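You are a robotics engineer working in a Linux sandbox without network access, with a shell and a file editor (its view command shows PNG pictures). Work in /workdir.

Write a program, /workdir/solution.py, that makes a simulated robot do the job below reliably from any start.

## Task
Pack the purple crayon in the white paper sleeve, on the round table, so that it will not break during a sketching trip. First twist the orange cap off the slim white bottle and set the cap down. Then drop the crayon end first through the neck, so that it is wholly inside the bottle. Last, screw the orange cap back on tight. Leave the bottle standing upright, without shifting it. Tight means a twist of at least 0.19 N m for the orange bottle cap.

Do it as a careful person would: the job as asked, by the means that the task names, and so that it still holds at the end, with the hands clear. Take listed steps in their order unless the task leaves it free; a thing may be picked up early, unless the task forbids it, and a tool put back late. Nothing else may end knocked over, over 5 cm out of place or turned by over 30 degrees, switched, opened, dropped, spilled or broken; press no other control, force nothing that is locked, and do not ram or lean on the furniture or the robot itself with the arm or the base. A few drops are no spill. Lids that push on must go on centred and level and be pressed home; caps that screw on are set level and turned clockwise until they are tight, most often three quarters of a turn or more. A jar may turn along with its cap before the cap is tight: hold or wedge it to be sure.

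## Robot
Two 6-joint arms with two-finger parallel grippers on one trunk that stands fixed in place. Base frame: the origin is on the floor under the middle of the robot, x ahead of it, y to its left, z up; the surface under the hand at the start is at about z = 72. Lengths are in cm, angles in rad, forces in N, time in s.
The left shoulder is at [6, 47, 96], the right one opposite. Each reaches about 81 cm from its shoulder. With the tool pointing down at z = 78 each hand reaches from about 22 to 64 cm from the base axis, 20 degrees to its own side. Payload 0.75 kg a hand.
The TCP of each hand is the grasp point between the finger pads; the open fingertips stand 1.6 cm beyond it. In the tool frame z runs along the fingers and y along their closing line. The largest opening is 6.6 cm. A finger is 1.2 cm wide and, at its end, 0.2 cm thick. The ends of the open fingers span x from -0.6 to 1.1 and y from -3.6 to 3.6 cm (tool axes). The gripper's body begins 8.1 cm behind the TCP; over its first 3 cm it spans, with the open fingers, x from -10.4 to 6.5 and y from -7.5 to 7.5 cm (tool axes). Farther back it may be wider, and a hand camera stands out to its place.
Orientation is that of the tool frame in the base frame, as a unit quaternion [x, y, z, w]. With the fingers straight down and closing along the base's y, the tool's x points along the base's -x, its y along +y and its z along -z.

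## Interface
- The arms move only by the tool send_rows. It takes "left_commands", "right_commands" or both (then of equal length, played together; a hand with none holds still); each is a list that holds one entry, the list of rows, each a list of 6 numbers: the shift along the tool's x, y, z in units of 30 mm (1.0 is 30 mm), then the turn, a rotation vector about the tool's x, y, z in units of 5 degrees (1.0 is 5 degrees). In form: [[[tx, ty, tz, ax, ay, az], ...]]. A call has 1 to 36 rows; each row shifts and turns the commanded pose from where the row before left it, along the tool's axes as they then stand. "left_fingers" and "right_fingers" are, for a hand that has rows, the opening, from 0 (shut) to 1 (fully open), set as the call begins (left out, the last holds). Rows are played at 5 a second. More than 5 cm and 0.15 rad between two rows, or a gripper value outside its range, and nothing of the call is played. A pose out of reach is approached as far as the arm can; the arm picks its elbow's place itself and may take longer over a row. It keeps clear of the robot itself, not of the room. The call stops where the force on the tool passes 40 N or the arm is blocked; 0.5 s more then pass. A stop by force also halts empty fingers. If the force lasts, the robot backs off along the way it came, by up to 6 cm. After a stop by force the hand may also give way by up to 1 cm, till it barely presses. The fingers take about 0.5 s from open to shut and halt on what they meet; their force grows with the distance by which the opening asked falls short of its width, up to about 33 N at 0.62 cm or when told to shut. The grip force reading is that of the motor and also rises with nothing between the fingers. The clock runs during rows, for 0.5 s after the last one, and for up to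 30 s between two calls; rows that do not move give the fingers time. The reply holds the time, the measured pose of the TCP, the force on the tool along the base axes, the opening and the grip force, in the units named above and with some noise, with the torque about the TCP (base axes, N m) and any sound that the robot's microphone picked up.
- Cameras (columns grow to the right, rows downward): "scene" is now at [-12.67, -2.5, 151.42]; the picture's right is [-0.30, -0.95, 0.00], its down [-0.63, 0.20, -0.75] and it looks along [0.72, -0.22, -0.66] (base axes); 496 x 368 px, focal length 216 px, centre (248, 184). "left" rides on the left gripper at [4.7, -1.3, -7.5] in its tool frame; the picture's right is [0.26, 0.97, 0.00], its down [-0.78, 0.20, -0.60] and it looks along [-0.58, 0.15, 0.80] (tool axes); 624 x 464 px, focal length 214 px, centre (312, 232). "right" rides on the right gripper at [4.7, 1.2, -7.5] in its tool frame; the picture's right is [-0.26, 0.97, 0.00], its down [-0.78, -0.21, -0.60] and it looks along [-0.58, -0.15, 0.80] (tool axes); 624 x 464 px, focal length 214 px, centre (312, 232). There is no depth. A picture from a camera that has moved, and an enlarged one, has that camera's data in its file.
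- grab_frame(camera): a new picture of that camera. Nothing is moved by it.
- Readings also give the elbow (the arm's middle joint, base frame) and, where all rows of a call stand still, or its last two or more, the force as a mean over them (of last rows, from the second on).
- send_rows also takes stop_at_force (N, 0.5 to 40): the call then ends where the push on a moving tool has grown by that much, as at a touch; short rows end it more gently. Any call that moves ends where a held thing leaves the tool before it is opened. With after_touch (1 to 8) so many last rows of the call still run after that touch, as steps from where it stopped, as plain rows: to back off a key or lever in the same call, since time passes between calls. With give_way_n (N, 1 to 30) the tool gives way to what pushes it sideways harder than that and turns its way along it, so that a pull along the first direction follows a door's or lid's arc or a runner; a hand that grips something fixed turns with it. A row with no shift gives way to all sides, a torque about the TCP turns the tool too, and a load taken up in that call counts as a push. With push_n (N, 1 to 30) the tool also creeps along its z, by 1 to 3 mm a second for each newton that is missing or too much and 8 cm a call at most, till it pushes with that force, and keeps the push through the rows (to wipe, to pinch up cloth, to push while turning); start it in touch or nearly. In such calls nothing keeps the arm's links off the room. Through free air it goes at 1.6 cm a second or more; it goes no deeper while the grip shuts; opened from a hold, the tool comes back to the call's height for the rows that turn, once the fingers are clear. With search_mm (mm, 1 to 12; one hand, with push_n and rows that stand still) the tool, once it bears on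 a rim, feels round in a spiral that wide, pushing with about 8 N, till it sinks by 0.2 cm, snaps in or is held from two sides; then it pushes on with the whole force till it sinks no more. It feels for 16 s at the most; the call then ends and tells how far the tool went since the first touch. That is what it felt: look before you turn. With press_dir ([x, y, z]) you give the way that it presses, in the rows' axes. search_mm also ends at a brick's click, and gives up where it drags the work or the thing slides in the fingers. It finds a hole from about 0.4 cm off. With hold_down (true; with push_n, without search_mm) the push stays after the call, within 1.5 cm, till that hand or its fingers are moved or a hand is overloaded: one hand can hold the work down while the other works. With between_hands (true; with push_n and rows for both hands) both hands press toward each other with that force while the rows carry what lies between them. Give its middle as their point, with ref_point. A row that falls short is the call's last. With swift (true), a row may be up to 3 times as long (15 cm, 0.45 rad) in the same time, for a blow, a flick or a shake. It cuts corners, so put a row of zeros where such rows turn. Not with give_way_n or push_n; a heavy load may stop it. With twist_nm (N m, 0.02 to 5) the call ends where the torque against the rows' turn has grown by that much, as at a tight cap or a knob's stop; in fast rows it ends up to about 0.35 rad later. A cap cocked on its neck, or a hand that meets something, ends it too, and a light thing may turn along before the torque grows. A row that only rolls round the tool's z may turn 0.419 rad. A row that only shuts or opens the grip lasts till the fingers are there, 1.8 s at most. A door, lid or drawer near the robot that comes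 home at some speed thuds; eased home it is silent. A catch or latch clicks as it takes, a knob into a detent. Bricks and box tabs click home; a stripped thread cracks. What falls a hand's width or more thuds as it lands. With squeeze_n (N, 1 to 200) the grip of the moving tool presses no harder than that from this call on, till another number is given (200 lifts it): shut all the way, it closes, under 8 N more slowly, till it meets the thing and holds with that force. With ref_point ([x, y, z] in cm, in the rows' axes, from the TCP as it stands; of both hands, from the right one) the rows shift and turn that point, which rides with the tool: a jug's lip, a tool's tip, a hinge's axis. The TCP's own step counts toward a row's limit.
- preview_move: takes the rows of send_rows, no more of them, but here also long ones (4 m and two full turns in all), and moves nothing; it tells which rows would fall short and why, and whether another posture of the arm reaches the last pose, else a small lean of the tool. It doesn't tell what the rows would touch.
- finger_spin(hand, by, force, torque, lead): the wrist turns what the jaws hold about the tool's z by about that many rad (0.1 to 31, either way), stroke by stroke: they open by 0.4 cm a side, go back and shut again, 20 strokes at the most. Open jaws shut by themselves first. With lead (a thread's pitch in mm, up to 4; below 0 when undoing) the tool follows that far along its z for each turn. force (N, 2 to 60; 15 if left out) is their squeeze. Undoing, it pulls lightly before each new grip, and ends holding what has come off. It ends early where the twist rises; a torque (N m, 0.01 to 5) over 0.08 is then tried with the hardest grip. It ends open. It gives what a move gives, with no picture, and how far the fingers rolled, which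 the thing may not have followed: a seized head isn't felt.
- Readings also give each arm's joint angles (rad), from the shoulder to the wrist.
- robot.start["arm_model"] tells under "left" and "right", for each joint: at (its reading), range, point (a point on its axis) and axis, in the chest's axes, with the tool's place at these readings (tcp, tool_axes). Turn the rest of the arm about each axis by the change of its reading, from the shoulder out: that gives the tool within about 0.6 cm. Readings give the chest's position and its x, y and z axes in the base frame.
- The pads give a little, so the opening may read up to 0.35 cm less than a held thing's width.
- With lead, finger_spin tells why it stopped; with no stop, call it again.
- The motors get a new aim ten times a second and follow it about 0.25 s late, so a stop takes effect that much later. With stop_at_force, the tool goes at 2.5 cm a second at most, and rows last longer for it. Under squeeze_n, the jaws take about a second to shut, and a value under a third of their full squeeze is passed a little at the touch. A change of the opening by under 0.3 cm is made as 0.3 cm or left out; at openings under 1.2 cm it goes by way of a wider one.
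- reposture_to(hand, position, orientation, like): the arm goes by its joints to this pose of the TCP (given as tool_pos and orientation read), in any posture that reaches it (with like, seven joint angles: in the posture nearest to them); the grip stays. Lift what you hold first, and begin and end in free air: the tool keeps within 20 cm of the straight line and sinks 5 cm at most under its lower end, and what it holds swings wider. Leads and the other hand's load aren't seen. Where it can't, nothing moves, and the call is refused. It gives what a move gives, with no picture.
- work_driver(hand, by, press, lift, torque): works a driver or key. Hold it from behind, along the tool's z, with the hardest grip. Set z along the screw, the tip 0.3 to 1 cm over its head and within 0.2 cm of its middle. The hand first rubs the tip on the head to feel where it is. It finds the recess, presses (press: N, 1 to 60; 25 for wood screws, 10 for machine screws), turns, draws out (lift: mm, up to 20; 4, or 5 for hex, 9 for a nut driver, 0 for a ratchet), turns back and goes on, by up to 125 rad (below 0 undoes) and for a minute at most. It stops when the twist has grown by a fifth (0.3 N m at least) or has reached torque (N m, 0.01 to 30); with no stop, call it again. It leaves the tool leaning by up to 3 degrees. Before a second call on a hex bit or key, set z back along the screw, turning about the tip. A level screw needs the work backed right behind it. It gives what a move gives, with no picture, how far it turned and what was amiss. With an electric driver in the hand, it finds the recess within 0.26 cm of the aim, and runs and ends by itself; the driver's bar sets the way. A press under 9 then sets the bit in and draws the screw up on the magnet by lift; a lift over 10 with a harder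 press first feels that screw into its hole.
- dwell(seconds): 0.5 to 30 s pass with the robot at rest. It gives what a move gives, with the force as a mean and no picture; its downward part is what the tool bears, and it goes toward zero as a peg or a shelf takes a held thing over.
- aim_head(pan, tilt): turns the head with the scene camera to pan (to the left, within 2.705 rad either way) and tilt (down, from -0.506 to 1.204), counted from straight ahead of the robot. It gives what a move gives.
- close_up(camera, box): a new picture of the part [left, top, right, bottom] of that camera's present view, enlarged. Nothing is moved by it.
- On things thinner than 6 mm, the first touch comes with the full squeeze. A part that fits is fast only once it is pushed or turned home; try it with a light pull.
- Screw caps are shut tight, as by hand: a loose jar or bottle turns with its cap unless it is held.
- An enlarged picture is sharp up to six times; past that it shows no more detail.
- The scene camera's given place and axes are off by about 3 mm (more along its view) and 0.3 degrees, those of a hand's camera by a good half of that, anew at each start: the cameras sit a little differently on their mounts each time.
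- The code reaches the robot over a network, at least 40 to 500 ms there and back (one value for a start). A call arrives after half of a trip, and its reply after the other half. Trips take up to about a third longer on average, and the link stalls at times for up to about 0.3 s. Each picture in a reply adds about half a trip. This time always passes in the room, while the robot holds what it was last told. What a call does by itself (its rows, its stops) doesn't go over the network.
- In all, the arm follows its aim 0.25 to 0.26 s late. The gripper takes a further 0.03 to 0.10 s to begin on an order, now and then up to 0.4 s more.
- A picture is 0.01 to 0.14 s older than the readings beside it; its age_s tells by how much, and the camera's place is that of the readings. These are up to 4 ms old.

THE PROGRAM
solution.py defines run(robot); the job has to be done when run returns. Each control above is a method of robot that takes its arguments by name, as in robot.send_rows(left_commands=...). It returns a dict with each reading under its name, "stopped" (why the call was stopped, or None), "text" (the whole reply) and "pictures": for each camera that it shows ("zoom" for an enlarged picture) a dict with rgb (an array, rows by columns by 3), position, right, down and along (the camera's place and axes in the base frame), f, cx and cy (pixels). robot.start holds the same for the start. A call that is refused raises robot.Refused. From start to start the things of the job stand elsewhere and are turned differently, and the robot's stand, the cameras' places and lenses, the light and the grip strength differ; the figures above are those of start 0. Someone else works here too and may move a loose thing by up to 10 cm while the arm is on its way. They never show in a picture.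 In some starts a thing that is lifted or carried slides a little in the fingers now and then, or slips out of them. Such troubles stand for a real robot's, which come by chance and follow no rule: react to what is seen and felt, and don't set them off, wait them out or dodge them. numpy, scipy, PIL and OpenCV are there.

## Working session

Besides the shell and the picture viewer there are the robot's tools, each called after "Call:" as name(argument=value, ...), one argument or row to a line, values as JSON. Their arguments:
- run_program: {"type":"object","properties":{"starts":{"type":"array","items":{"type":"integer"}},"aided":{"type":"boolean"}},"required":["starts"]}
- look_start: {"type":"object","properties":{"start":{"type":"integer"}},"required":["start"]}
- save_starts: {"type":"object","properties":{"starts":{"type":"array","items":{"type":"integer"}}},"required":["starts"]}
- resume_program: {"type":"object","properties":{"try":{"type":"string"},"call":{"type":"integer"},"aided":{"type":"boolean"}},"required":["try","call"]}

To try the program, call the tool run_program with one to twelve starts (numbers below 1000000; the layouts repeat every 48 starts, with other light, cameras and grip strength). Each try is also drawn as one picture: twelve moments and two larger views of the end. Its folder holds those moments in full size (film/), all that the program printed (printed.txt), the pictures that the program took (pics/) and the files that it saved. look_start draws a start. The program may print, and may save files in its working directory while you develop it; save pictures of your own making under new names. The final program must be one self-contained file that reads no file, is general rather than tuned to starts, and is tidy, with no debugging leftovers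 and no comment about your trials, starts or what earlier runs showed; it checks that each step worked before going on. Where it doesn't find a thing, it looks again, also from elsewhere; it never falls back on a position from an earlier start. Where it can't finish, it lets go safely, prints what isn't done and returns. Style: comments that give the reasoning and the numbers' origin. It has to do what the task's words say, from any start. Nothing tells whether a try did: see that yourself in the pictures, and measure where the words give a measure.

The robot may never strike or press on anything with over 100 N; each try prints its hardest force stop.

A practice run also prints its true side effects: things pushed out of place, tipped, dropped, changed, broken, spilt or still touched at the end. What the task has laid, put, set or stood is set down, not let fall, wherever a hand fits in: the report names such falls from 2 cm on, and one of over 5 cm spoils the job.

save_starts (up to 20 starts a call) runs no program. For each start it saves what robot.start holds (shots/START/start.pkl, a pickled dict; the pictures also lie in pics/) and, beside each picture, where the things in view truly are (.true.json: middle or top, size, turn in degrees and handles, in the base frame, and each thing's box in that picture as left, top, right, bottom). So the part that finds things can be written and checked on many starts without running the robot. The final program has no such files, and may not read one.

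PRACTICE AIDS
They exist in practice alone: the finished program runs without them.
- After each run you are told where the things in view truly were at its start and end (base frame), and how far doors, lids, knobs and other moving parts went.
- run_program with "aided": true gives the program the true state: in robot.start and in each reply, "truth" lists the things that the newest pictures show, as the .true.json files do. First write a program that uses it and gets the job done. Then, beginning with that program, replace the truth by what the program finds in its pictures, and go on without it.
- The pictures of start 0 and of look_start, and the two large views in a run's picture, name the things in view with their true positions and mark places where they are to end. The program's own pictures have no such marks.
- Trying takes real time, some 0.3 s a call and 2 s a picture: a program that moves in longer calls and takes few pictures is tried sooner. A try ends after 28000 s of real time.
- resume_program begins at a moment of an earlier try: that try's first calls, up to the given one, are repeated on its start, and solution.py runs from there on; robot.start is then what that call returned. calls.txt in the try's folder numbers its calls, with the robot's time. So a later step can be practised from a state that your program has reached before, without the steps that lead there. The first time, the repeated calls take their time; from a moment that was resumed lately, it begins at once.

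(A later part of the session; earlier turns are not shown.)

```bash
cd /workdir && ls && wc -l src/* dev/*.py && cat src/a_head.py src/b_vision.py
```

```text
__pycache__
dev
lay.py
m.png
m_010_start17.png
m_010_start19.png
mk.sh
mont.py
old
pics
runs
shots
solution.py
src
start0
    56 src/a_head.py
   250 src/b_vision.py
   329 src/c_arm.py
    59 src/d_room.py
   513 src/e_job.py
    22 dev/an1.py
     5 dev/an10.py
    21 dev/an11.py
    17 dev/an12.py
    10 dev/an13.py
    22 dev/an14.py
    26 dev/an15.py
    16 dev/an16.py
    53 dev/an17.py
    12 dev/an18.py
    12 dev/an2.py
    20 dev/an3.py
    10 dev/an4.py
    13 dev/an5.py
    33 dev/an6.py
    25 dev/an7.py
    22 dev/an8.py
    19 dev/an9.py
    53 dev/base.py
    24 dev/e1.py
    33 dev/e10.py
    16 dev/e11.py
    10 dev/e12.py
    12 dev/e13.py
    19 dev/e14.py
    26 dev/e2.py
    36 dev/e3.py
    23 dev/e4.py
    24 dev/e5.py
    28 dev/e6.py
    24 dev/e7.py
    23 dev/e8.py
    14 dev/e9.py
     8 dev/edges.py
    45 dev/harness.py
    30 dev/kin.py
    28 dev/vis.py
  2041 total
from collections import namedtuple
from itertools import product

import cv2
import numpy as np
from scipy.optimize import least_squares
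from scipy.spatial.distance import cdist
from scipy.spatial.transform import Rotation

norm = np.linalg.norm
UP = np.array([0.0, 0.0, 1.0])
TABLE = 72.0
OPEN = 6.6

BODY = np.array([(0, 1.35), (0.15, 1.5), (12.2, 1.5), (13.2, 1.1)])
NECK = np.array([(13.2, 1.1), (15.0, 1.1)])
CAP = np.array([(0, 1.55), (2.3, 1.55), (2.4, 1.45)])
CAP_SEAT, RIM = 13.4, 15.0
BUTT = np.array([(0, 0.4), (0.5, 0.4)])
SLEEVE = np.array([(0.5, 0.425), (7.45, 0.425)])
POINT = np.array([(7.45, 0.4), (7.8, 0.4), (9.2, 0.16)])
CRAYON_LENGTH, CRAYON_RADIUS = 9.2, 0.42


def unit(v):
    return np.asarray(v, float) / norm(v)


def turn(rotvec):
    return cv2.Rodrigues(np.asarray(rotvec, float))[0]


def rotvec(matrix):
    return Rotation.from_matrix(matrix).as_rotvec()


def frame(z, x):
    """Axes (as columns) with z as given and x as near to the given one as can be."""
    z = unit(z)
    x = unit(x - z * np.dot(x, z))
    return np.column_stack([x, np.cross(z, x), z])


def square_to(axis):
    """Two unit vectors square to the axis and to each other."""
    return frame(axis, np.eye(3)[np.argmin(np.abs(axis))]).T[:2]


def bend(a, b):
    """The smallest rotation that takes direction a to direction b."""
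    cross = np.cross(unit(a), unit(b))
    return turn(cross / max(norm(cross), 1e-9) * np.arctan2(norm(cross), unit(a) @ unit(b)))


def angle(a, b):
    return np.degrees(np.arccos(np.clip(unit(a) @ unit(b), -1, 1)))


Seen = namedtuple("Seen", "base axis share doubt dbg")


class View:
    """A picture with its pinhole camera."""

    def __init__(self, picture):
        self.rgb = np.asarray(picture["rgb"], np.float32)
        self.eye = np.asarray(picture["position"], float)
        self.axes = np.array([picture["right"], picture["down"], picture["along"]], float)
        self.f = picture["f"]
        self.centre = np.array([picture["cx"], picture["cy"]]) - 0.5   # pixel centres are whole numbers
        self.size = np.array(self.rgb.shape[1::-1])

    def pixel(self, points):
        local = (np.asarray(points) - self.eye) @ self.axes.T
        return self.centre + self.f * local[..., :2] / np.maximum(local[..., 2:], 0.5)

    def ray(self, uv):
        flat = (np.asarray(uv) - self.centre) / self.f
        return np.concatenate([flat, np.ones_like(flat[..., :1])], -1) @ self.axes

    def level(self, points, height):
        """Where the lines of sight through these points meet that height."""
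        sight = points - self.eye
        return self.eye + sight * (height - self.eye[2]) / sight[..., 2:]

    def scale(self, point):
        """Pixels per cm at that point."""
        return self.f / max((point - self.eye) @ self.axes[2], 0.5)

    def holds(self, uv, margin=0):
        return np.all((uv >= margin) & (uv <= self.size - 1 - margin), -1)

    def sample(self, uv, image=None):
        image = self.rgb if image is None else image
        uv = np.asarray(uv, np.float32)
        out = cv2.remap(image, uv.reshape(-1, uv.shape[-2], 2), None, cv2.INTER_LINEAR,
                        borderMode=cv2.BORDER_REPLICATE)
        return out.reshape(uv.shape[:-1] + image.shape[2:])


def pale(rgb):
    r, g, b = np.moveaxis(rgb, -1, 0)
    return np.minimum((r + 8) / (0.6 * g + 0.4 * b + 8), 1.1)


def orange(rgb):
    r, g, b = np.moveaxis(rgb, -1, 0)
    return np.clip((np.minimum(r, 2.0 * g) - b) / (r + 25), 0, 0.7)


def purple(rgb):
    r, g, b = np.moveaxis(rgb, -1, 0)
    return np.clip(np.minimum(r - 0.9 * g, b - g) / (g + 30), -0.1, 0.3)


CAPPED = [(CAP + [CAP_SEAT, 0], orange), (BODY, pale)]
UNCAPPED = [(BODY, pale), (NECK, pale)]
LOOSE_CAP = [(CAP, orange)]
CRAYON = [(POINT, purple), (SLEEVE, pale), (BUTT, purple)]


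def rings(base, axis, profile, count=72):
    phi = np.arange(count) * 2 * np.pi / count
    circle = np.column_stack([np.cos(phi), np.sin(phi)]) @ square_to(axis)
    return np.vstack([base + s * axis + r * circle for s, r in profile])


def outline(view, base, axis, parts, gap=5.0):
    """Points on the visible outline: places, outward normals in the picture, part numbers."""
    found = []
    for number, (profile, _) in enumerate(parts):
        points = rings(base, axis, profile)
        hull = cv2.convexHull(view.pixel(points).astype(np.float32), returnPoints=False)[:, 0]
        points = points[np.append(hull, hull[0])]
        uv = view.pixel(points)
        side = np.diff(uv, axis=0)
        length = np.maximum(norm(side, axis=1), 1e-6)
        ends = np.append(0, np.cumsum(length))
        at = np.arange(0, ends[-1], max(gap, ends[-1] / 400))
        i = np.searchsorted(ends, at, side="right") - 1
        share = (at - ends[i]) / length[i]
        depth = np.maximum((points - view.eye) @ view.axes[2], 0.5)
        share = share * depth[i] / (share * depth[i] + (1 - share) * depth[i + 1])
        place = points[i] + share[:, None] * (points[i + 1] - points[i])
        normal = np.column_stack([side[i, 1], -side[i, 0]]) / length[i, None]
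        seen = view.holds(view.pixel(place), 4)
        # a point is hidden where its line of sight passes through another part
        sight = place[:, None] + np.linspace(0, 1, 150)[:, None] * (view.eye - place)[:, None] - base
        height = sight @ axis
        radius = norm(sight - height[..., None] * axis, axis=-1)
        for other, (shape, _) in enumerate(parts):
            if other != number:
                seen &= ~np.any(radius < np.interp(height, *shape.T, left=-1, right=-1) + 0.04, 1)
        found.append((place[seen], normal[seen], np.full(seen.sum(), number)))
    return [np.concatenate(column) for column in zip(*found)]


def find_edges(view, uv, normal, look, reach):
    """How far out along each normal the thing's colour ends, and how clear that edge is."""
    steps = np.arange(-int(reach) - 5, int(reach) + 6)
    tangent = normal[:, ::-1] * [-1, 1]
    strip = np.mean([view.sample(uv[:, None] + steps[:, None] * normal[:, None] + k * tangent[:, None])
                     for k in (-1.5, -0.5, 0.5, 1.5)], 0)
    inner = (strip[:, 2:-8] + strip[:, 3:-7]) / 2
    outer = (strip[:, 7:-3] + strip[:, 8:-2]) / 2
    contrast = look(inner) - look(outer)
    slope = norm(strip[:, 6:-4] - strip[:, 4:-6], axis=-1)
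    rows = np.arange(len(uv))
    score = np.maximum(contrast, 0) * np.sqrt(slope)
    best = np.argmax(score * (1 - 0.3 * (steps[5:-5] / max(reach, 1)) ** 2), 1)
    # to a fraction of a pixel: the middle of the step from the inner to the outer colour
    change = (inner - outer)[rows, best]
    near = strip[rows[:, None], best[:, None] + np.arange(2, 9)]
    fall = np.maximum(-np.diff(np.einsum("nkc,nc->nk", near, change), axis=1), 0) ** 2 + 1e-9
    offset = steps[5:-5][best] + fall @ np.arange(-2.5, 3) / fall.sum(1)
    return offset, contrast[rows, best], inner[rows, best]


def fit(view, base, axis, parts, reach=0.6, free=(2.0, 2.0, 0.1), hidden=None):
    """Refine the pose of a turned shape on its outline."""
    base0, axis0 = base, axis
    reach = reach * view.scale(base + axis * np.mean([p[:, 0].mean() for p, _ in parts]))
    for reach in np.maximum(reach * np.array([1, 0.7, 0.4, 0.2, 0.1, 0.05]), 3):
        place, normal, part = outline(view, base, axis, parts)
        if hidden is not None:
            keep = ~hidden(view, place)
            place, normal, part = place[keep], normal[keep], part[keep]
        if len(place) < 10:
            return None
        uv = view.pixel(place)
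        offset, weight = np.zeros((2, len(place)))
        for number, (_, look) in enumerate(parts):
            mine = part == number
            if mine.any():
                offset[mine], contrast, colour = find_edges(view, uv[mine], normal[mine], look, reach)
                bright = colour[:, 0] > 0.4 * np.median(colour[:, 0])
                weight[mine] = np.clip((contrast - 0.03) / 0.12, 0, 1) * bright
        across = square_to(axis)
        moves = [np.broadcast_to(e, place.shape) for e in np.eye(3)]
        moves += [np.outer((place - base) @ axis, e) - np.outer((place - base) @ e, axis) for e in across]
        jac = np.column_stack([np.sum((view.pixel(place + 1e-3 * m) - uv) * normal, 1) / 1e-3 for m in moves])
        prior = np.diag(1 / np.square([free[0], free[0], free[1], free[2], free[2]]))
        back = np.append(base0 - base, across @ (axis0 - axis))
        step = np.zeros(5)
        for width in np.geomspace(reach, max(reach / 6, 0.7), 8):
            w = weight / (1 + ((offset - jac @ step) / width) ** 2) ** 2
            info = jac.T @ (w[:, None] * jac) / 4 + prior
            step = np.linalg.solve(info, jac.T @ (w * offset) / 4 + prior @ back)
        base, axis = base + step[:3], unit(axis + step[3:] @ across)
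    good = (weight > 0.3) & (np.abs(offset - jac @ step) < 1.5)
    share = np.array([good[part == k].mean() if np.any(part == k) else 0 for k in range(len(parts))])
    return Seen(base, axis, share, np.linalg.inv(info), (uv, normal, offset, weight, good, place, part))


def snap(view, base, axis, parts, swing=0.14, twist=0.1, hidden=None):
    """Coarse search: the turn of the camera that lays the outline on the clearest edges."""
    place, normal, part = outline(view, base, axis, parts)
    if hidden is not None:
        keep = ~hidden(view, place)
        place, normal, part = place[keep], normal[keep], part[keep]
    if len(place) < 10:
        return base, axis
    thin = slice(None, None, len(place) // 120 + 1)
    place, normal, part = place[thin], normal[thin], part[thin]
    middle = place.mean(0)
    blur = max(1.5, 0.2 * min(p[:, 1].max() for p, _ in parts) * view.scale(middle))
    slopes = []
    for _, look in parts:
        smooth = cv2.GaussianBlur(look(view.rgb).astype(np.float32), (0, 0), blur)
        slopes.append(np.dstack(np.gradient(smooth)[::-1]) * blur * 2.5)
    along = unit(middle - view.eye)
    grid = np.arange(-swing, swing + 1e-6, max(blur / view.f, swing / 25))
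    pairs = np.stack(np.meshgrid(grid, grid), -1).reshape(-1, 2)
    best = (-np.inf, None)
    for roll in np.linspace(-twist, twist, 7):
        turns = Rotation.from_rotvec(pairs @ square_to(along) + roll * along).as_matrix()
        uv = view.pixel(view.eye + np.einsum("kij,nj->kni", turns, place - view.eye))
        score = np.zeros(len(turns))
        for number, slope in enumerate(slopes):
            mine = part == number
            if mine.any():
                edge = -np.sum(view.sample(uv[:, mine], slope) * normal[mine], -1)
                score += np.sum(np.clip(edge, -0.05, 0.2) * view.holds(uv[:, mine]), 1)
        score *= 1 - 0.1 * np.sum(pairs ** 2, 1) / swing ** 2
        if score.max() > best[0]:
            best = score.max(), turns[score.argmax()]
    return view.eye + best[1] @ (base - view.eye), best[1] @ axis


def stripes(view, parts, bases, axes):
    """For many poses at once: how much more each part has its colour than what lies beside it."""
    side = np.cross(axes, bases - view.eye)
    side /= norm(side, axis=1, keepdims=True)
    scores = []
    for profile, look in parts:
        image = look(view.rgb).astype(np.float32)
        s = np.linspace(profile[0, 0] + 0.1, profile[-1, 0] - 0.1, 7)
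        middle = bases[:, None] + s[:, None] * axes[:, None]
        out = np.interp(s, *profile.T)[:, None] * side[:, None]
        half = [np.minimum(view.sample(view.pixel(middle), image), view.sample(view.pixel(middle + 0.5 * k * out), image))
                - view.sample(view.pixel(middle + k * (1.2 * out + 0.35 * side[:, None])), image) for k in (-1, 1)]
        scores.append(np.clip(np.minimum(*half), -0.1, 0.3).mean(1))
    return np.mean(scores, 0)


def search(view, parts, middle, radius, count):
    """The likeliest poses of a thing that stands or lies on the table between those corners."""
    lying = parts is CRAYON
    grid = middle[:2] + np.mgrid[-radius:radius:0.25, -radius:radius:0.25].reshape(2, -1).T
    found = []
    for profile, look in [part for part in parts if part[1] is parts[0][1]]:
        along = profile[:, 0].mean()
        seeds = np.insert(grid, 2, TABLE + (CRAYON_RADIUS if lying else along), axis=1)
        uv = view.pixel(seeds)
        seeds, uv = seeds[view.holds(uv)], uv[view.holds(uv)].round().astype(int)
        strength = look(view.rgb[uv[:, 1], uv[:, 0]])
        seeds = seeds[strength > (0.8 if look is pale else 0.12)]
        yaws = np.radians(np.arange(0, 360, 3))
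        for axis in np.column_stack([np.cos(yaws), np.sin(yaws), 0 * yaws]) if lying else [UP]:
            found.append(np.hstack([seeds - along * axis, np.broadcast_to(axis, seeds.shape)]))
    poses = np.vstack(found)
    if not len(poses):
        return []
    score = np.concatenate([stripes(view, parts, chunk[:, :3], chunk[:, 3:])
                            for chunk in np.array_split(poses, len(poses) // 30000 + 1)])
    best = []
    while len(best) < count and score.max() > 0.05:
        pose = poses[score.argmax()]
        best.append((pose[:3], pose[3:]))
        score[norm(poses[:, :3] - pose[:3], axis=1) < 3] = 0
    return best


def locate(view, parts, middle, radius, rise=0.01, hidden=None):
    """The thing's pose on the table near that place, or None where no outline there bears it out."""
    lying = parts is CRAYON
    fits = [fit(view, base, axis, parts, 0.4 if lying else 1.2, (1.5, rise, 0.1 if lying else 0.03), hidden)
            for base, axis in search(view, parts, middle, radius, 2)]
    seen = max(filter(None, fits), key=lambda seen: seen.share.mean(), default=None)
    print('    locate', len(parts), seen and (seen.base.round(2), seen.share.round(2)))  # dbg
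    if seen is None or seen.share.mean() < 0.6 or seen.share[0] < 0.35:
        return None
    if lying:
        butt, tip = view.level(seen.base + np.outer([0, CRAYON_LENGTH], seen.axis), seen.base[2])
        seen = seen._replace(base=butt, axis=unit(tip - butt))
    return seen
```

```bash
cd /workdir && cat src/c_arm.py src/d_room.py
```

```text
TIP = 1.6
STILL = [0.0] * 6
HOME = np.array([0, 0, 2, 0, 1.4, 0])


def block(x, y, z):
    return list(product(*[np.linspace(low, high, int((high - low) / 2.6) + 2) for low, high in (x, y, z)]))


HULL = np.array(block((-2.6, 2.6), (-7.5, 7.5), (-11.5, -7.5)) + block((-10.4, 6.5), (-2.3, 2.3), (-13, -8))
                + block((-3, 3), (-3, 3), (-24, -13))
                + [(x * (0.85 + 0.3 * d), y * (3.5 + 0.3 * d), TIP - d)
                   for x in (-1, 0, 1) for y in (-1, 1) for d in (0, 2.3, 4.6, 7)])


class Trouble(Exception):
    """A step has not worked."""


class Link:
    """The robot's calls; keeps the newest readings."""

    def __init__(self, robot):
        self.robot = robot
        self.now = dict(robot.start)

    def __call__(self, name, **arguments):
        try:
            reply = getattr(self.robot, name)(**arguments)
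        except self.robot.Refused as refusal:
            raise Trouble(f"{name} was refused: {refusal}") from None
        self.now.update({key: value for key, value in reply.items() if value is not None})
        return reply


def about_z(a):
    return np.array([[np.cos(a), -np.sin(a), 0], [np.sin(a), np.cos(a), 0], [0, 0, 1]])


def about_y(a):
    return np.array([[np.cos(a), 0, np.sin(a)], [0, 1, 0], [-np.sin(a), 0, np.cos(a)]])


class Chain:
    """An arm's geometry: waist, shoulder, elbow and a wrist whose three axes meet."""

    LIVE = [0, 1, 3, 4, 5, 6]   # the third of the seven listed joints does not move

    def __init__(self, model, chest):
        points = np.array(model["point"] + [model["tcp"]]) + chest
        self.shoulder = points[1]
        self.upper, self.fore, self.nose = norm(np.diff(points[[1, 3, 5, 7]], axis=0), axis=1)
        self.kink = np.arccos((points[3, 2] - points[1, 2]) / self.upper) - model["at"][1]
        mirror = np.sign(model["axis"][0][2])
        self.signs = np.array([mirror, 1, 1, mirror, 1, mirror])
        self.limits = np.sort(np.array(model["range"])[self.LIVE].T * self.signs, axis=0)

    def forward(self, q):
        waist = about_z(q[0])
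        forearm = waist @ about_y(q[1] + q[2])
        axes = forearm @ about_z(q[3]) @ about_y(q[4]) @ about_z(q[5])
        elbow = self.shoulder + self.upper * waist @ about_y(q[1] + self.kink)[:, 2]
        return elbow + self.fore * forearm[:, 2] + self.nose * axes[:, 2], axes

    def slack(self, place, axes):
        """How much farther from the shoulder the wrist could be."""
        return self.upper + self.fore - norm(place - self.nose * axes[:, 2] - self.shoulder)

    def inverse(self, place, axes):
        """Both wrist postures with the elbow up; none if the pose is out of reach."""
        wrist = place - self.nose * axes[:, 2] - self.shoulder
        span = norm(wrist)
        if not 5 < span < self.upper + self.fore - 0.05:
            return []
        spread = (self.upper ** 2 - self.fore ** 2) / span
        up, down = np.arccos((span + spread) / 2 / self.upper), np.arccos((span - spread) / 2 / self.fore)
        yaw, lean = np.arctan2(wrist[1], wrist[0]), np.arccos(wrist[2] / span)
        rest = (about_z(yaw) @ about_y(lean + down)).T @ axes
        return [np.array([yaw, lean - up - self.kink, up + down + self.kink,
                          np.arctan2(s * rest[1, 2], s * rest[0, 2]), s * np.arccos(np.clip(rest[2, 2], -1, 1)),
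                          np.arctan2(s * rest[2, 1], -s * rest[2, 0])]) for s in (1, -1)]


class Arm:
    """One arm. Poses are true ones, as far as the camera has shown; joint angles are read ones."""

    def __init__(self, link, hand):
        self.link, self.hand = link, hand
        self.chain = Chain(link.now["arm_model"][hand], link.now["chest position"])
        self.shoulder = self.chain.shoulder
        self.errors = np.zeros(12)   # joint zeros; shift and turn of the camera on its mount
        self.sightings = []
        self.droop = np.zeros(6)
        self.load = []               # points on what it carries, in the tool's axes
        self.rest = None             # the pose in which what it carries would rest on the table
        self.aim = self.chain.forward(self.joints)
        self.picture = link.now["pictures"][hand]
        place, axes = self.aim
        lens = View(self.picture)
        self.lens = axes.T @ (lens.eye - place), lens.axes @ axes

    def read(self, name):
        return self.link.now[f"{self.hand}_{name}"]

    @property
    def joints(self):
        """The encoders' steps of 1.5 mrad, refined with the finer reading of the tool's place."""
        q = np.array(self.read("joint angles"))[Chain.LIVE] * self.chain.signs
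        place = self.chain.forward(q)[0]
        jac = np.column_stack([(self.chain.forward(q + d)[0] - place) / 1e-4 for d in 1e-4 * np.eye(6)])
        return q + np.linalg.solve(jac.T @ jac + 200 * np.eye(6), jac.T @ (self.read("tool_pos") - place))

    def forward(self, q):
        return self.chain.forward(q + self.errors[:6])

    @property
    def pose(self):
        return self.forward(self.joints)

    def postures(self, place, axes, margin=0.0):
        found = [(q - self.errors[:6] + np.pi) % (2 * np.pi) - np.pi for q in self.chain.inverse(place, axes)]
        low, high = self.chain.limits
        return [q for q in found if np.all((q >= low + margin) & (q <= high - margin))]

    def nearest(self, place, axes, like, margin=0.0):
        return min(self.postures(place, axes, margin), key=lambda q: norm(q - like), default=None)

    def hull(self, place, axes):
        return place + np.vstack([HULL, *self.load]) @ axes.T

    def outward(self, place):
        return unit((place - self.shoulder) * [1, 1, 0])

    def pitched(self, place, pitch):
        """Tool axes pointing away from the shoulder and down by pitch degrees, the camera below."""
        out, a = self.outward(place), np.radians(pitch)
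        return frame(out * np.cos(a) - UP * np.sin(a), -out * np.sin(a) - UP * np.cos(a))

    def over(self, place, axis, roll):
        """Tool axes pointing down along that axis, with the last joint at this angle."""
        q = self.nearest(place, bend(UP, axis) @ self.pitched(place, 90), HOME)
        if q is None:
            raise Trouble(f"the {self.hand} arm cannot reach down at {np.round(place, 1)}")
        return self.forward(np.append(q[:5], roll))[1]

    # --- the hand's camera

    def hides(self, view, points):
        """Which points the fingers cover: wedges that grow by 0.3 cm a cm from tips 1.7 cm wide."""
        place, axes = self.pose
        sight = points[:, None] + np.linspace(0, 1, 120)[:, None] * (view.eye - points)[:, None]
        x, y, z = np.moveaxis((sight - place) @ axes, -1, 0)
        wedge, out = 0.3 * (TIP - z), np.abs(y) - self.read("grip_width") / 2
        return np.any((z < TIP + 0.1) & (np.abs(x - 0.25) < 1.0 + wedge) & (out > -0.1) & (out < 0.5 + wedge), 1)

    def camera(self, q, eye, axes, errors):
        """The true place and axes of the camera from those that are given at these joints."""
        (read, read_axes), (true, true_axes) = self.chain.forward(q), self.chain.forward(q + errors[:6])
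        return (true + true_axes @ (read_axes.T @ (eye - read) + errors[6:9]),
                axes @ read_axes @ (true_axes @ turn(errors[9:])).T)

    def correct(self, view, q=None):
        view.given = getattr(view, "given", None) or (self.joints if q is None else q, view.eye, view.axes)
        view.eye, view.axes = self.camera(*view.given, self.errors)
        return view

    def view_at(self, q):
        view = View(self.picture)
        place, axes = self.chain.forward(q)
        view.eye, view.axes = place + axes @ self.lens[0], self.lens[1] @ axes.T
        return self.correct(view, q)

    def look(self, points, margin=0.08):
        return self.correct(close_up(self.link, self.hand, self.view_at(self.joints), points, margin))

    def learn(self, view, seen, foot):
        """Add a sighting of the upright bottle at a known place, and fit the errors to all sightings."""
        # beyond the picture's own doubt, play in the gears leaves about 1 mm and 0.2 degrees
        doubt = seen.doubt + np.diag(np.square([0.1, 0.1, 0.1, 0.0035, 0.0035]))
        self.sightings.append((view.given, view.axes @ (seen.base - view.eye), view.axes @ seen.axis, foot,
                               square_to(seen.axis), np.linalg.cholesky(np.linalg.inv(doubt)).T))
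        # joint zeros are off by degrees, the camera by 2 mm and 0.2 degrees
        usual = np.array([0.02, 0.025, 0.025, 0.05, 0.05, 0.05] + [0.2] * 3 + [0.004] * 3)

        def misses(scaled):
            out = [scaled]
            for given, base, axis, place, across, weight in self.sightings:
                eye, axes = self.camera(*given, scaled * usual)
                out.append(weight @ np.append(eye + base @ axes - place, across @ (axis @ axes - UP)))
            return np.concatenate(out)

        best = least_squares(misses, self.errors / usual, loss="soft_l1", f_scale=2.0)
        self.errors = best.x * usual
        return np.abs(best.fun[-5:]).max()

    # --- motion

    def band(self, q):
        """How far the command must lie from a joint before it slides: the middle and half width.

        The middle is the sag under the links' weight, the half width the friction (rad, measured
        by turning each joint back and forth).
        """
        upper, fore = np.sin(q[1] + self.chain.kink), np.sin(q[1] + q[2])
        nose = self.chain.forward(q)[1][:, 2] @ about_z(q[0])[:, 0]
        sag = np.array([0, 0.021 * upper + 0.0075 * fore, 0.0066 * fore + 0.0014 * nose, 0, 0.0044 * nose, 0])
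        return self.droop - sag, np.array([0.003, 0.019, 0.006, 0.003, 0.004, 0.004])

    def rows_to(self, poses):
        """Rows that lead the command through these read poses, within the limits of a row."""
        rows = []
        for place, axes in poses:
            start, start_axes = self.aim
            spin = rotvec(start_axes.T @ axes)
            count = int(max(norm(place - start) / 4.5, norm(spin) / 0.14)) + 1
            for i in range(count):
                shift = (start_axes @ turn(spin * i / count)).T @ (place - start) / count
                rows.append([float(v) for v in np.append(shift / 3.0, np.degrees(spin / count) / 5.0)])
            self.aim = place, axes
        return rows

    def send(self, rows, fingers=None, **options):
        if fingers is not None:
            options[f"{self.hand}_fingers"] = float(np.clip(fingers / OPEN, 0, 1))
        for i in range(0, len(rows), 36):
            stopped = self.link("send_rows", **{f"{self.hand}_commands": [rows[i:i + 36]]}, **options)["stopped"]
            if stopped:
                self.halt(stopped)

    def halt(self, why):
        self.aim = self.chain.forward(self.joints)   # a stop sets the command to the measured pose
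        raise Trouble(f"the {self.hand} arm was stopped: {why}")

    def open(self, width=OPEN):
        self.send([STILL] * 2, fingers=width)

    def grip(self, squeeze, width):
        """Shut the fingers on a thing of that width; the pads give by up to 0.35 cm."""
        self.send([STILL] * 6, fingers=0, squeeze_n=squeeze)
        self.check_grip(width)

    def check_grip(self, width):
        if not 0.7 * width - 0.1 < self.read("grip_width") < width + 0.25:
            raise Trouble(f"the {self.hand} fingers read {self.read('grip_width')} cm on a thing of {width} cm")

    def nudge(self, shift):
        """Move the command alone, as for a light lasting push."""
        self.send(self.rows_to([(self.aim[0] + shift, self.aim[1])]))

    def roll(self, by, rate, rise=0.0):
        """Turn the last joint alone, by rate rad a row at most."""
        count = int(abs(by) / rate) + 1
        place, axes = self.aim
        self.aim = place - rise * axes[:, 2], axes @ about_z(by)
        row = [0.0, 0.0, float(-rise / count / 3.0), 0.0, 0.0, float(np.degrees(by / count) / 5.0)]
        self.send([row] * count + [STILL] * 2)

    def line(self, place, axes=None, step=2.0, free=True):
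        """Go straight. The command leads each joint by its friction, and then goes back to neutral."""
        path = [self.joints]
        start, start_axes = self.forward(path[0])
        spin = rotvec(start_axes.T @ axes) if axes is not None else np.zeros(3)
        count = int(max(norm(place - start) / step, norm(spin) / 0.1)) + 1
        for share in np.arange(1, count + 1) / count:
            path.append(self.nearest(start + share * (place - start), start_axes @ turn(share * spin), path[-1]))
            if path[-1] is None or np.abs(path[-1] - path[-2]).max() > 0.6:
                raise Trouble(f"the {self.hand} arm has no straight way to {np.round(place, 1)}")
        aims, way = [], np.zeros(6)
        for before, q in zip(path, path[1:]):
            way = np.clip(way + (q - before) / 0.003, -1, 1)
            middle, half = self.band(q)
            aims += [before + middle + way * half] * (not aims) + [q + middle + way * half]
        self.send(self.rows_to([self.chain.forward(q) for q in aims + [aims[-1], path[-1] + middle]]))
        self.link.note('edge', self.hand, path[0], path[-1], way, self.joints, free, self.droop.copy())  # dbg
        if free:
            self.droop += 0.4 * np.clip(path[-1] - self.joints, -0.015, 0.015)

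    def lower(self, place, axes):
        """Go down to where something stops the tool at about that place."""
        for depth in (0.5, 1.0, 1.5, 2.0):
            self.line(place - depth * UP, axes, step=0.6, free=False)
            print('    lower', depth, (self.pose[0] - place).round(2), self.read('contact_force'))  # dbg
            if self.pose[0][2] > place[2] - depth + 0.7:
                return
        raise Trouble(f"nothing bears the {self.hand} tool at {np.round(place, 1)}")

    def settle(self, place, axes, within=0.15, tries=4, step=2.0):
        """Go straight, and again till the tool is there; its height scatters three times as much."""
        for _ in range(tries):
            self.line(place, axes, step)
            here, here_axes = self.pose
            miss = norm((here - place) * [1, 1, 0.35])
            print('    settle', self.hand, (here - place).round(2), np.degrees(rotvec(here_axes @ axes.T)).round(2))  # dbg
            if miss < within and norm(rotvec(here_axes.T @ axes)) < 0.1 * within:
                break
        return miss

    def swing(self, goal):
        """Go by the joints. Long swings may be refused; shorter pieces of them are not."""
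        start, stride, left = self.joints, 1.5, True
        while left:
            left = int(np.abs(goal - start)[:5].max() / stride)
            q = start + (goal - start) / (left + 1)
            place, axes = self.chain.forward(q + self.band(q)[0])
            try:
                stopped = self.link("reposture_to", hand=self.hand, position=[float(v) for v in place],
                                    orientation=[float(v) for v in Rotation.from_matrix(axes).as_quat()],
                                    like=[float(v) for v in np.insert(q * self.chain.signs, 2, 0.0)])["stopped"]
            except Trouble:
                print('   refused', start.round(2), q.round(2))  # dbg
                stride, left = np.abs(q - start)[:5].max() * 0.6, True
                if stride < 0.1:
                    raise
                continue
            start, self.aim = q, (place, axes)
            if stopped:
                self.halt(stopped)


def close_up(link, camera, whole, points, margin):
    """An enlarged picture that holds these points, with a margin (rad) round them."""
    uv = whole.pixel(points)
    low, high = uv.min(0) - margin * whole.f, uv.max(0) + margin * whole.f
    half = whole.size * np.clip(np.max((high - low) / whole.size), 1 / 6, 1) / 2
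    middle = np.clip((low + high) / 2, half, whole.size - half)
    box = [int(round(v)) for v in np.append(middle - half, middle + half)]
    return View(link("close_up", camera=camera, box=box)["pictures"]["zoom"])


class Scene:
    """The head's camera."""

    MIDDLE = np.array([46.0, 0.0, TABLE])   # of the stretch of table that the arms reach

    def __init__(self, link):
        self.link = link
        self.whole = View(link.now["pictures"]["scene"])
        self.covered = self.things = self.bare = np.zeros(self.whole.size[::-1], np.float32)
        self.centre = self.MIDDLE

    def zoom(self, points, margin=0.02):
        return close_up(self.link, "scene", self.whole, np.asarray(points), margin)

    def views(self):
        """Enlarged pictures of the table: its middle first, then the parts round it."""
        for shift in [(0, 0), (0, -35), (0, 35), (20, 0)]:
            yield self.zoom([self.MIDDLE + (shift[0] + x, shift[1] + y, z)
                             for x in (-22, 22) for y in (-34, 34) for z in (0, 8)], 0)

    def find_near(self, parts, place, radius=11):
        return locate(self.zoom([place + 4 * UP]), parts, place, radius)

    def find(self, parts, last=None):
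        """Look where the thing was last, then over the whole table."""
        seen = None if last is None else self.find_near(parts, last)
        if seen:
            return seen
        for view in self.views():
            for base, axis in search(view, parts, self.MIDDLE, 50, 3):
                seen = self.find_near(parts, base + (parts is CRAYON) * axis * CRAYON_LENGTH / 2, 7)
                if seen:
                    return seen
        return None

    def survey(self):
        """Sort the picture into bare cloth, things on it, and what lies beyond the table."""
        self.whole = View(self.link("grab_frame", camera="scene")["pictures"]["scene"])
        rgb = cv2.GaussianBlur(self.whole.rgb, (0, 0), 0.8)
        cloth = np.uint8(pale(rgb) < np.interp(rgb[..., 1], (170, 245), (0.84, 1.02)))   # sunlit cloth burns out
        _, labels, _, centres = cv2.connectedComponentsWithStats(cv2.morphologyEx(cloth, cv2.MORPH_OPEN, np.ones((3, 3))))
        table = 1 + np.bincount(labels[self.whole.size[1] // 3:].ravel())[1:].argmax()
        top = cv2.fillConvexPoly(0 * cloth, cv2.convexHull(cv2.findNonZero(np.uint8(labels == table))), 1)
        self.covered, self.things = np.float32(1 - cloth), np.float32(cv2.erode(top, np.ones((29, 29))) > cloth)
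        self.bare = cv2.distanceTransform(top & cloth, cv2.DIST_L2, 5)
        self.centre = self.whole.level(self.whole.eye + self.whole.ray(centres[table]), TABLE)

    def room_at(self, places):
        """How far (cm) the cloth is bare round these places on the table."""
        uv = self.whole.pixel(places)
        return self.whole.sample(uv[:, None], self.bare)[:, 0] / self.whole.scale(self.MIDDLE) * self.whole.holds(uv)

    def crowded(self, points):
        """How many of these points may lie in a thing: it is seen both there and on the table below."""
        below = points * [1, 1, 0] + TABLE * UP
        return (self.whole.sample(self.whole.pixel(points), self.covered)
                @ self.whole.sample(self.whole.pixel(below), self.things))
```

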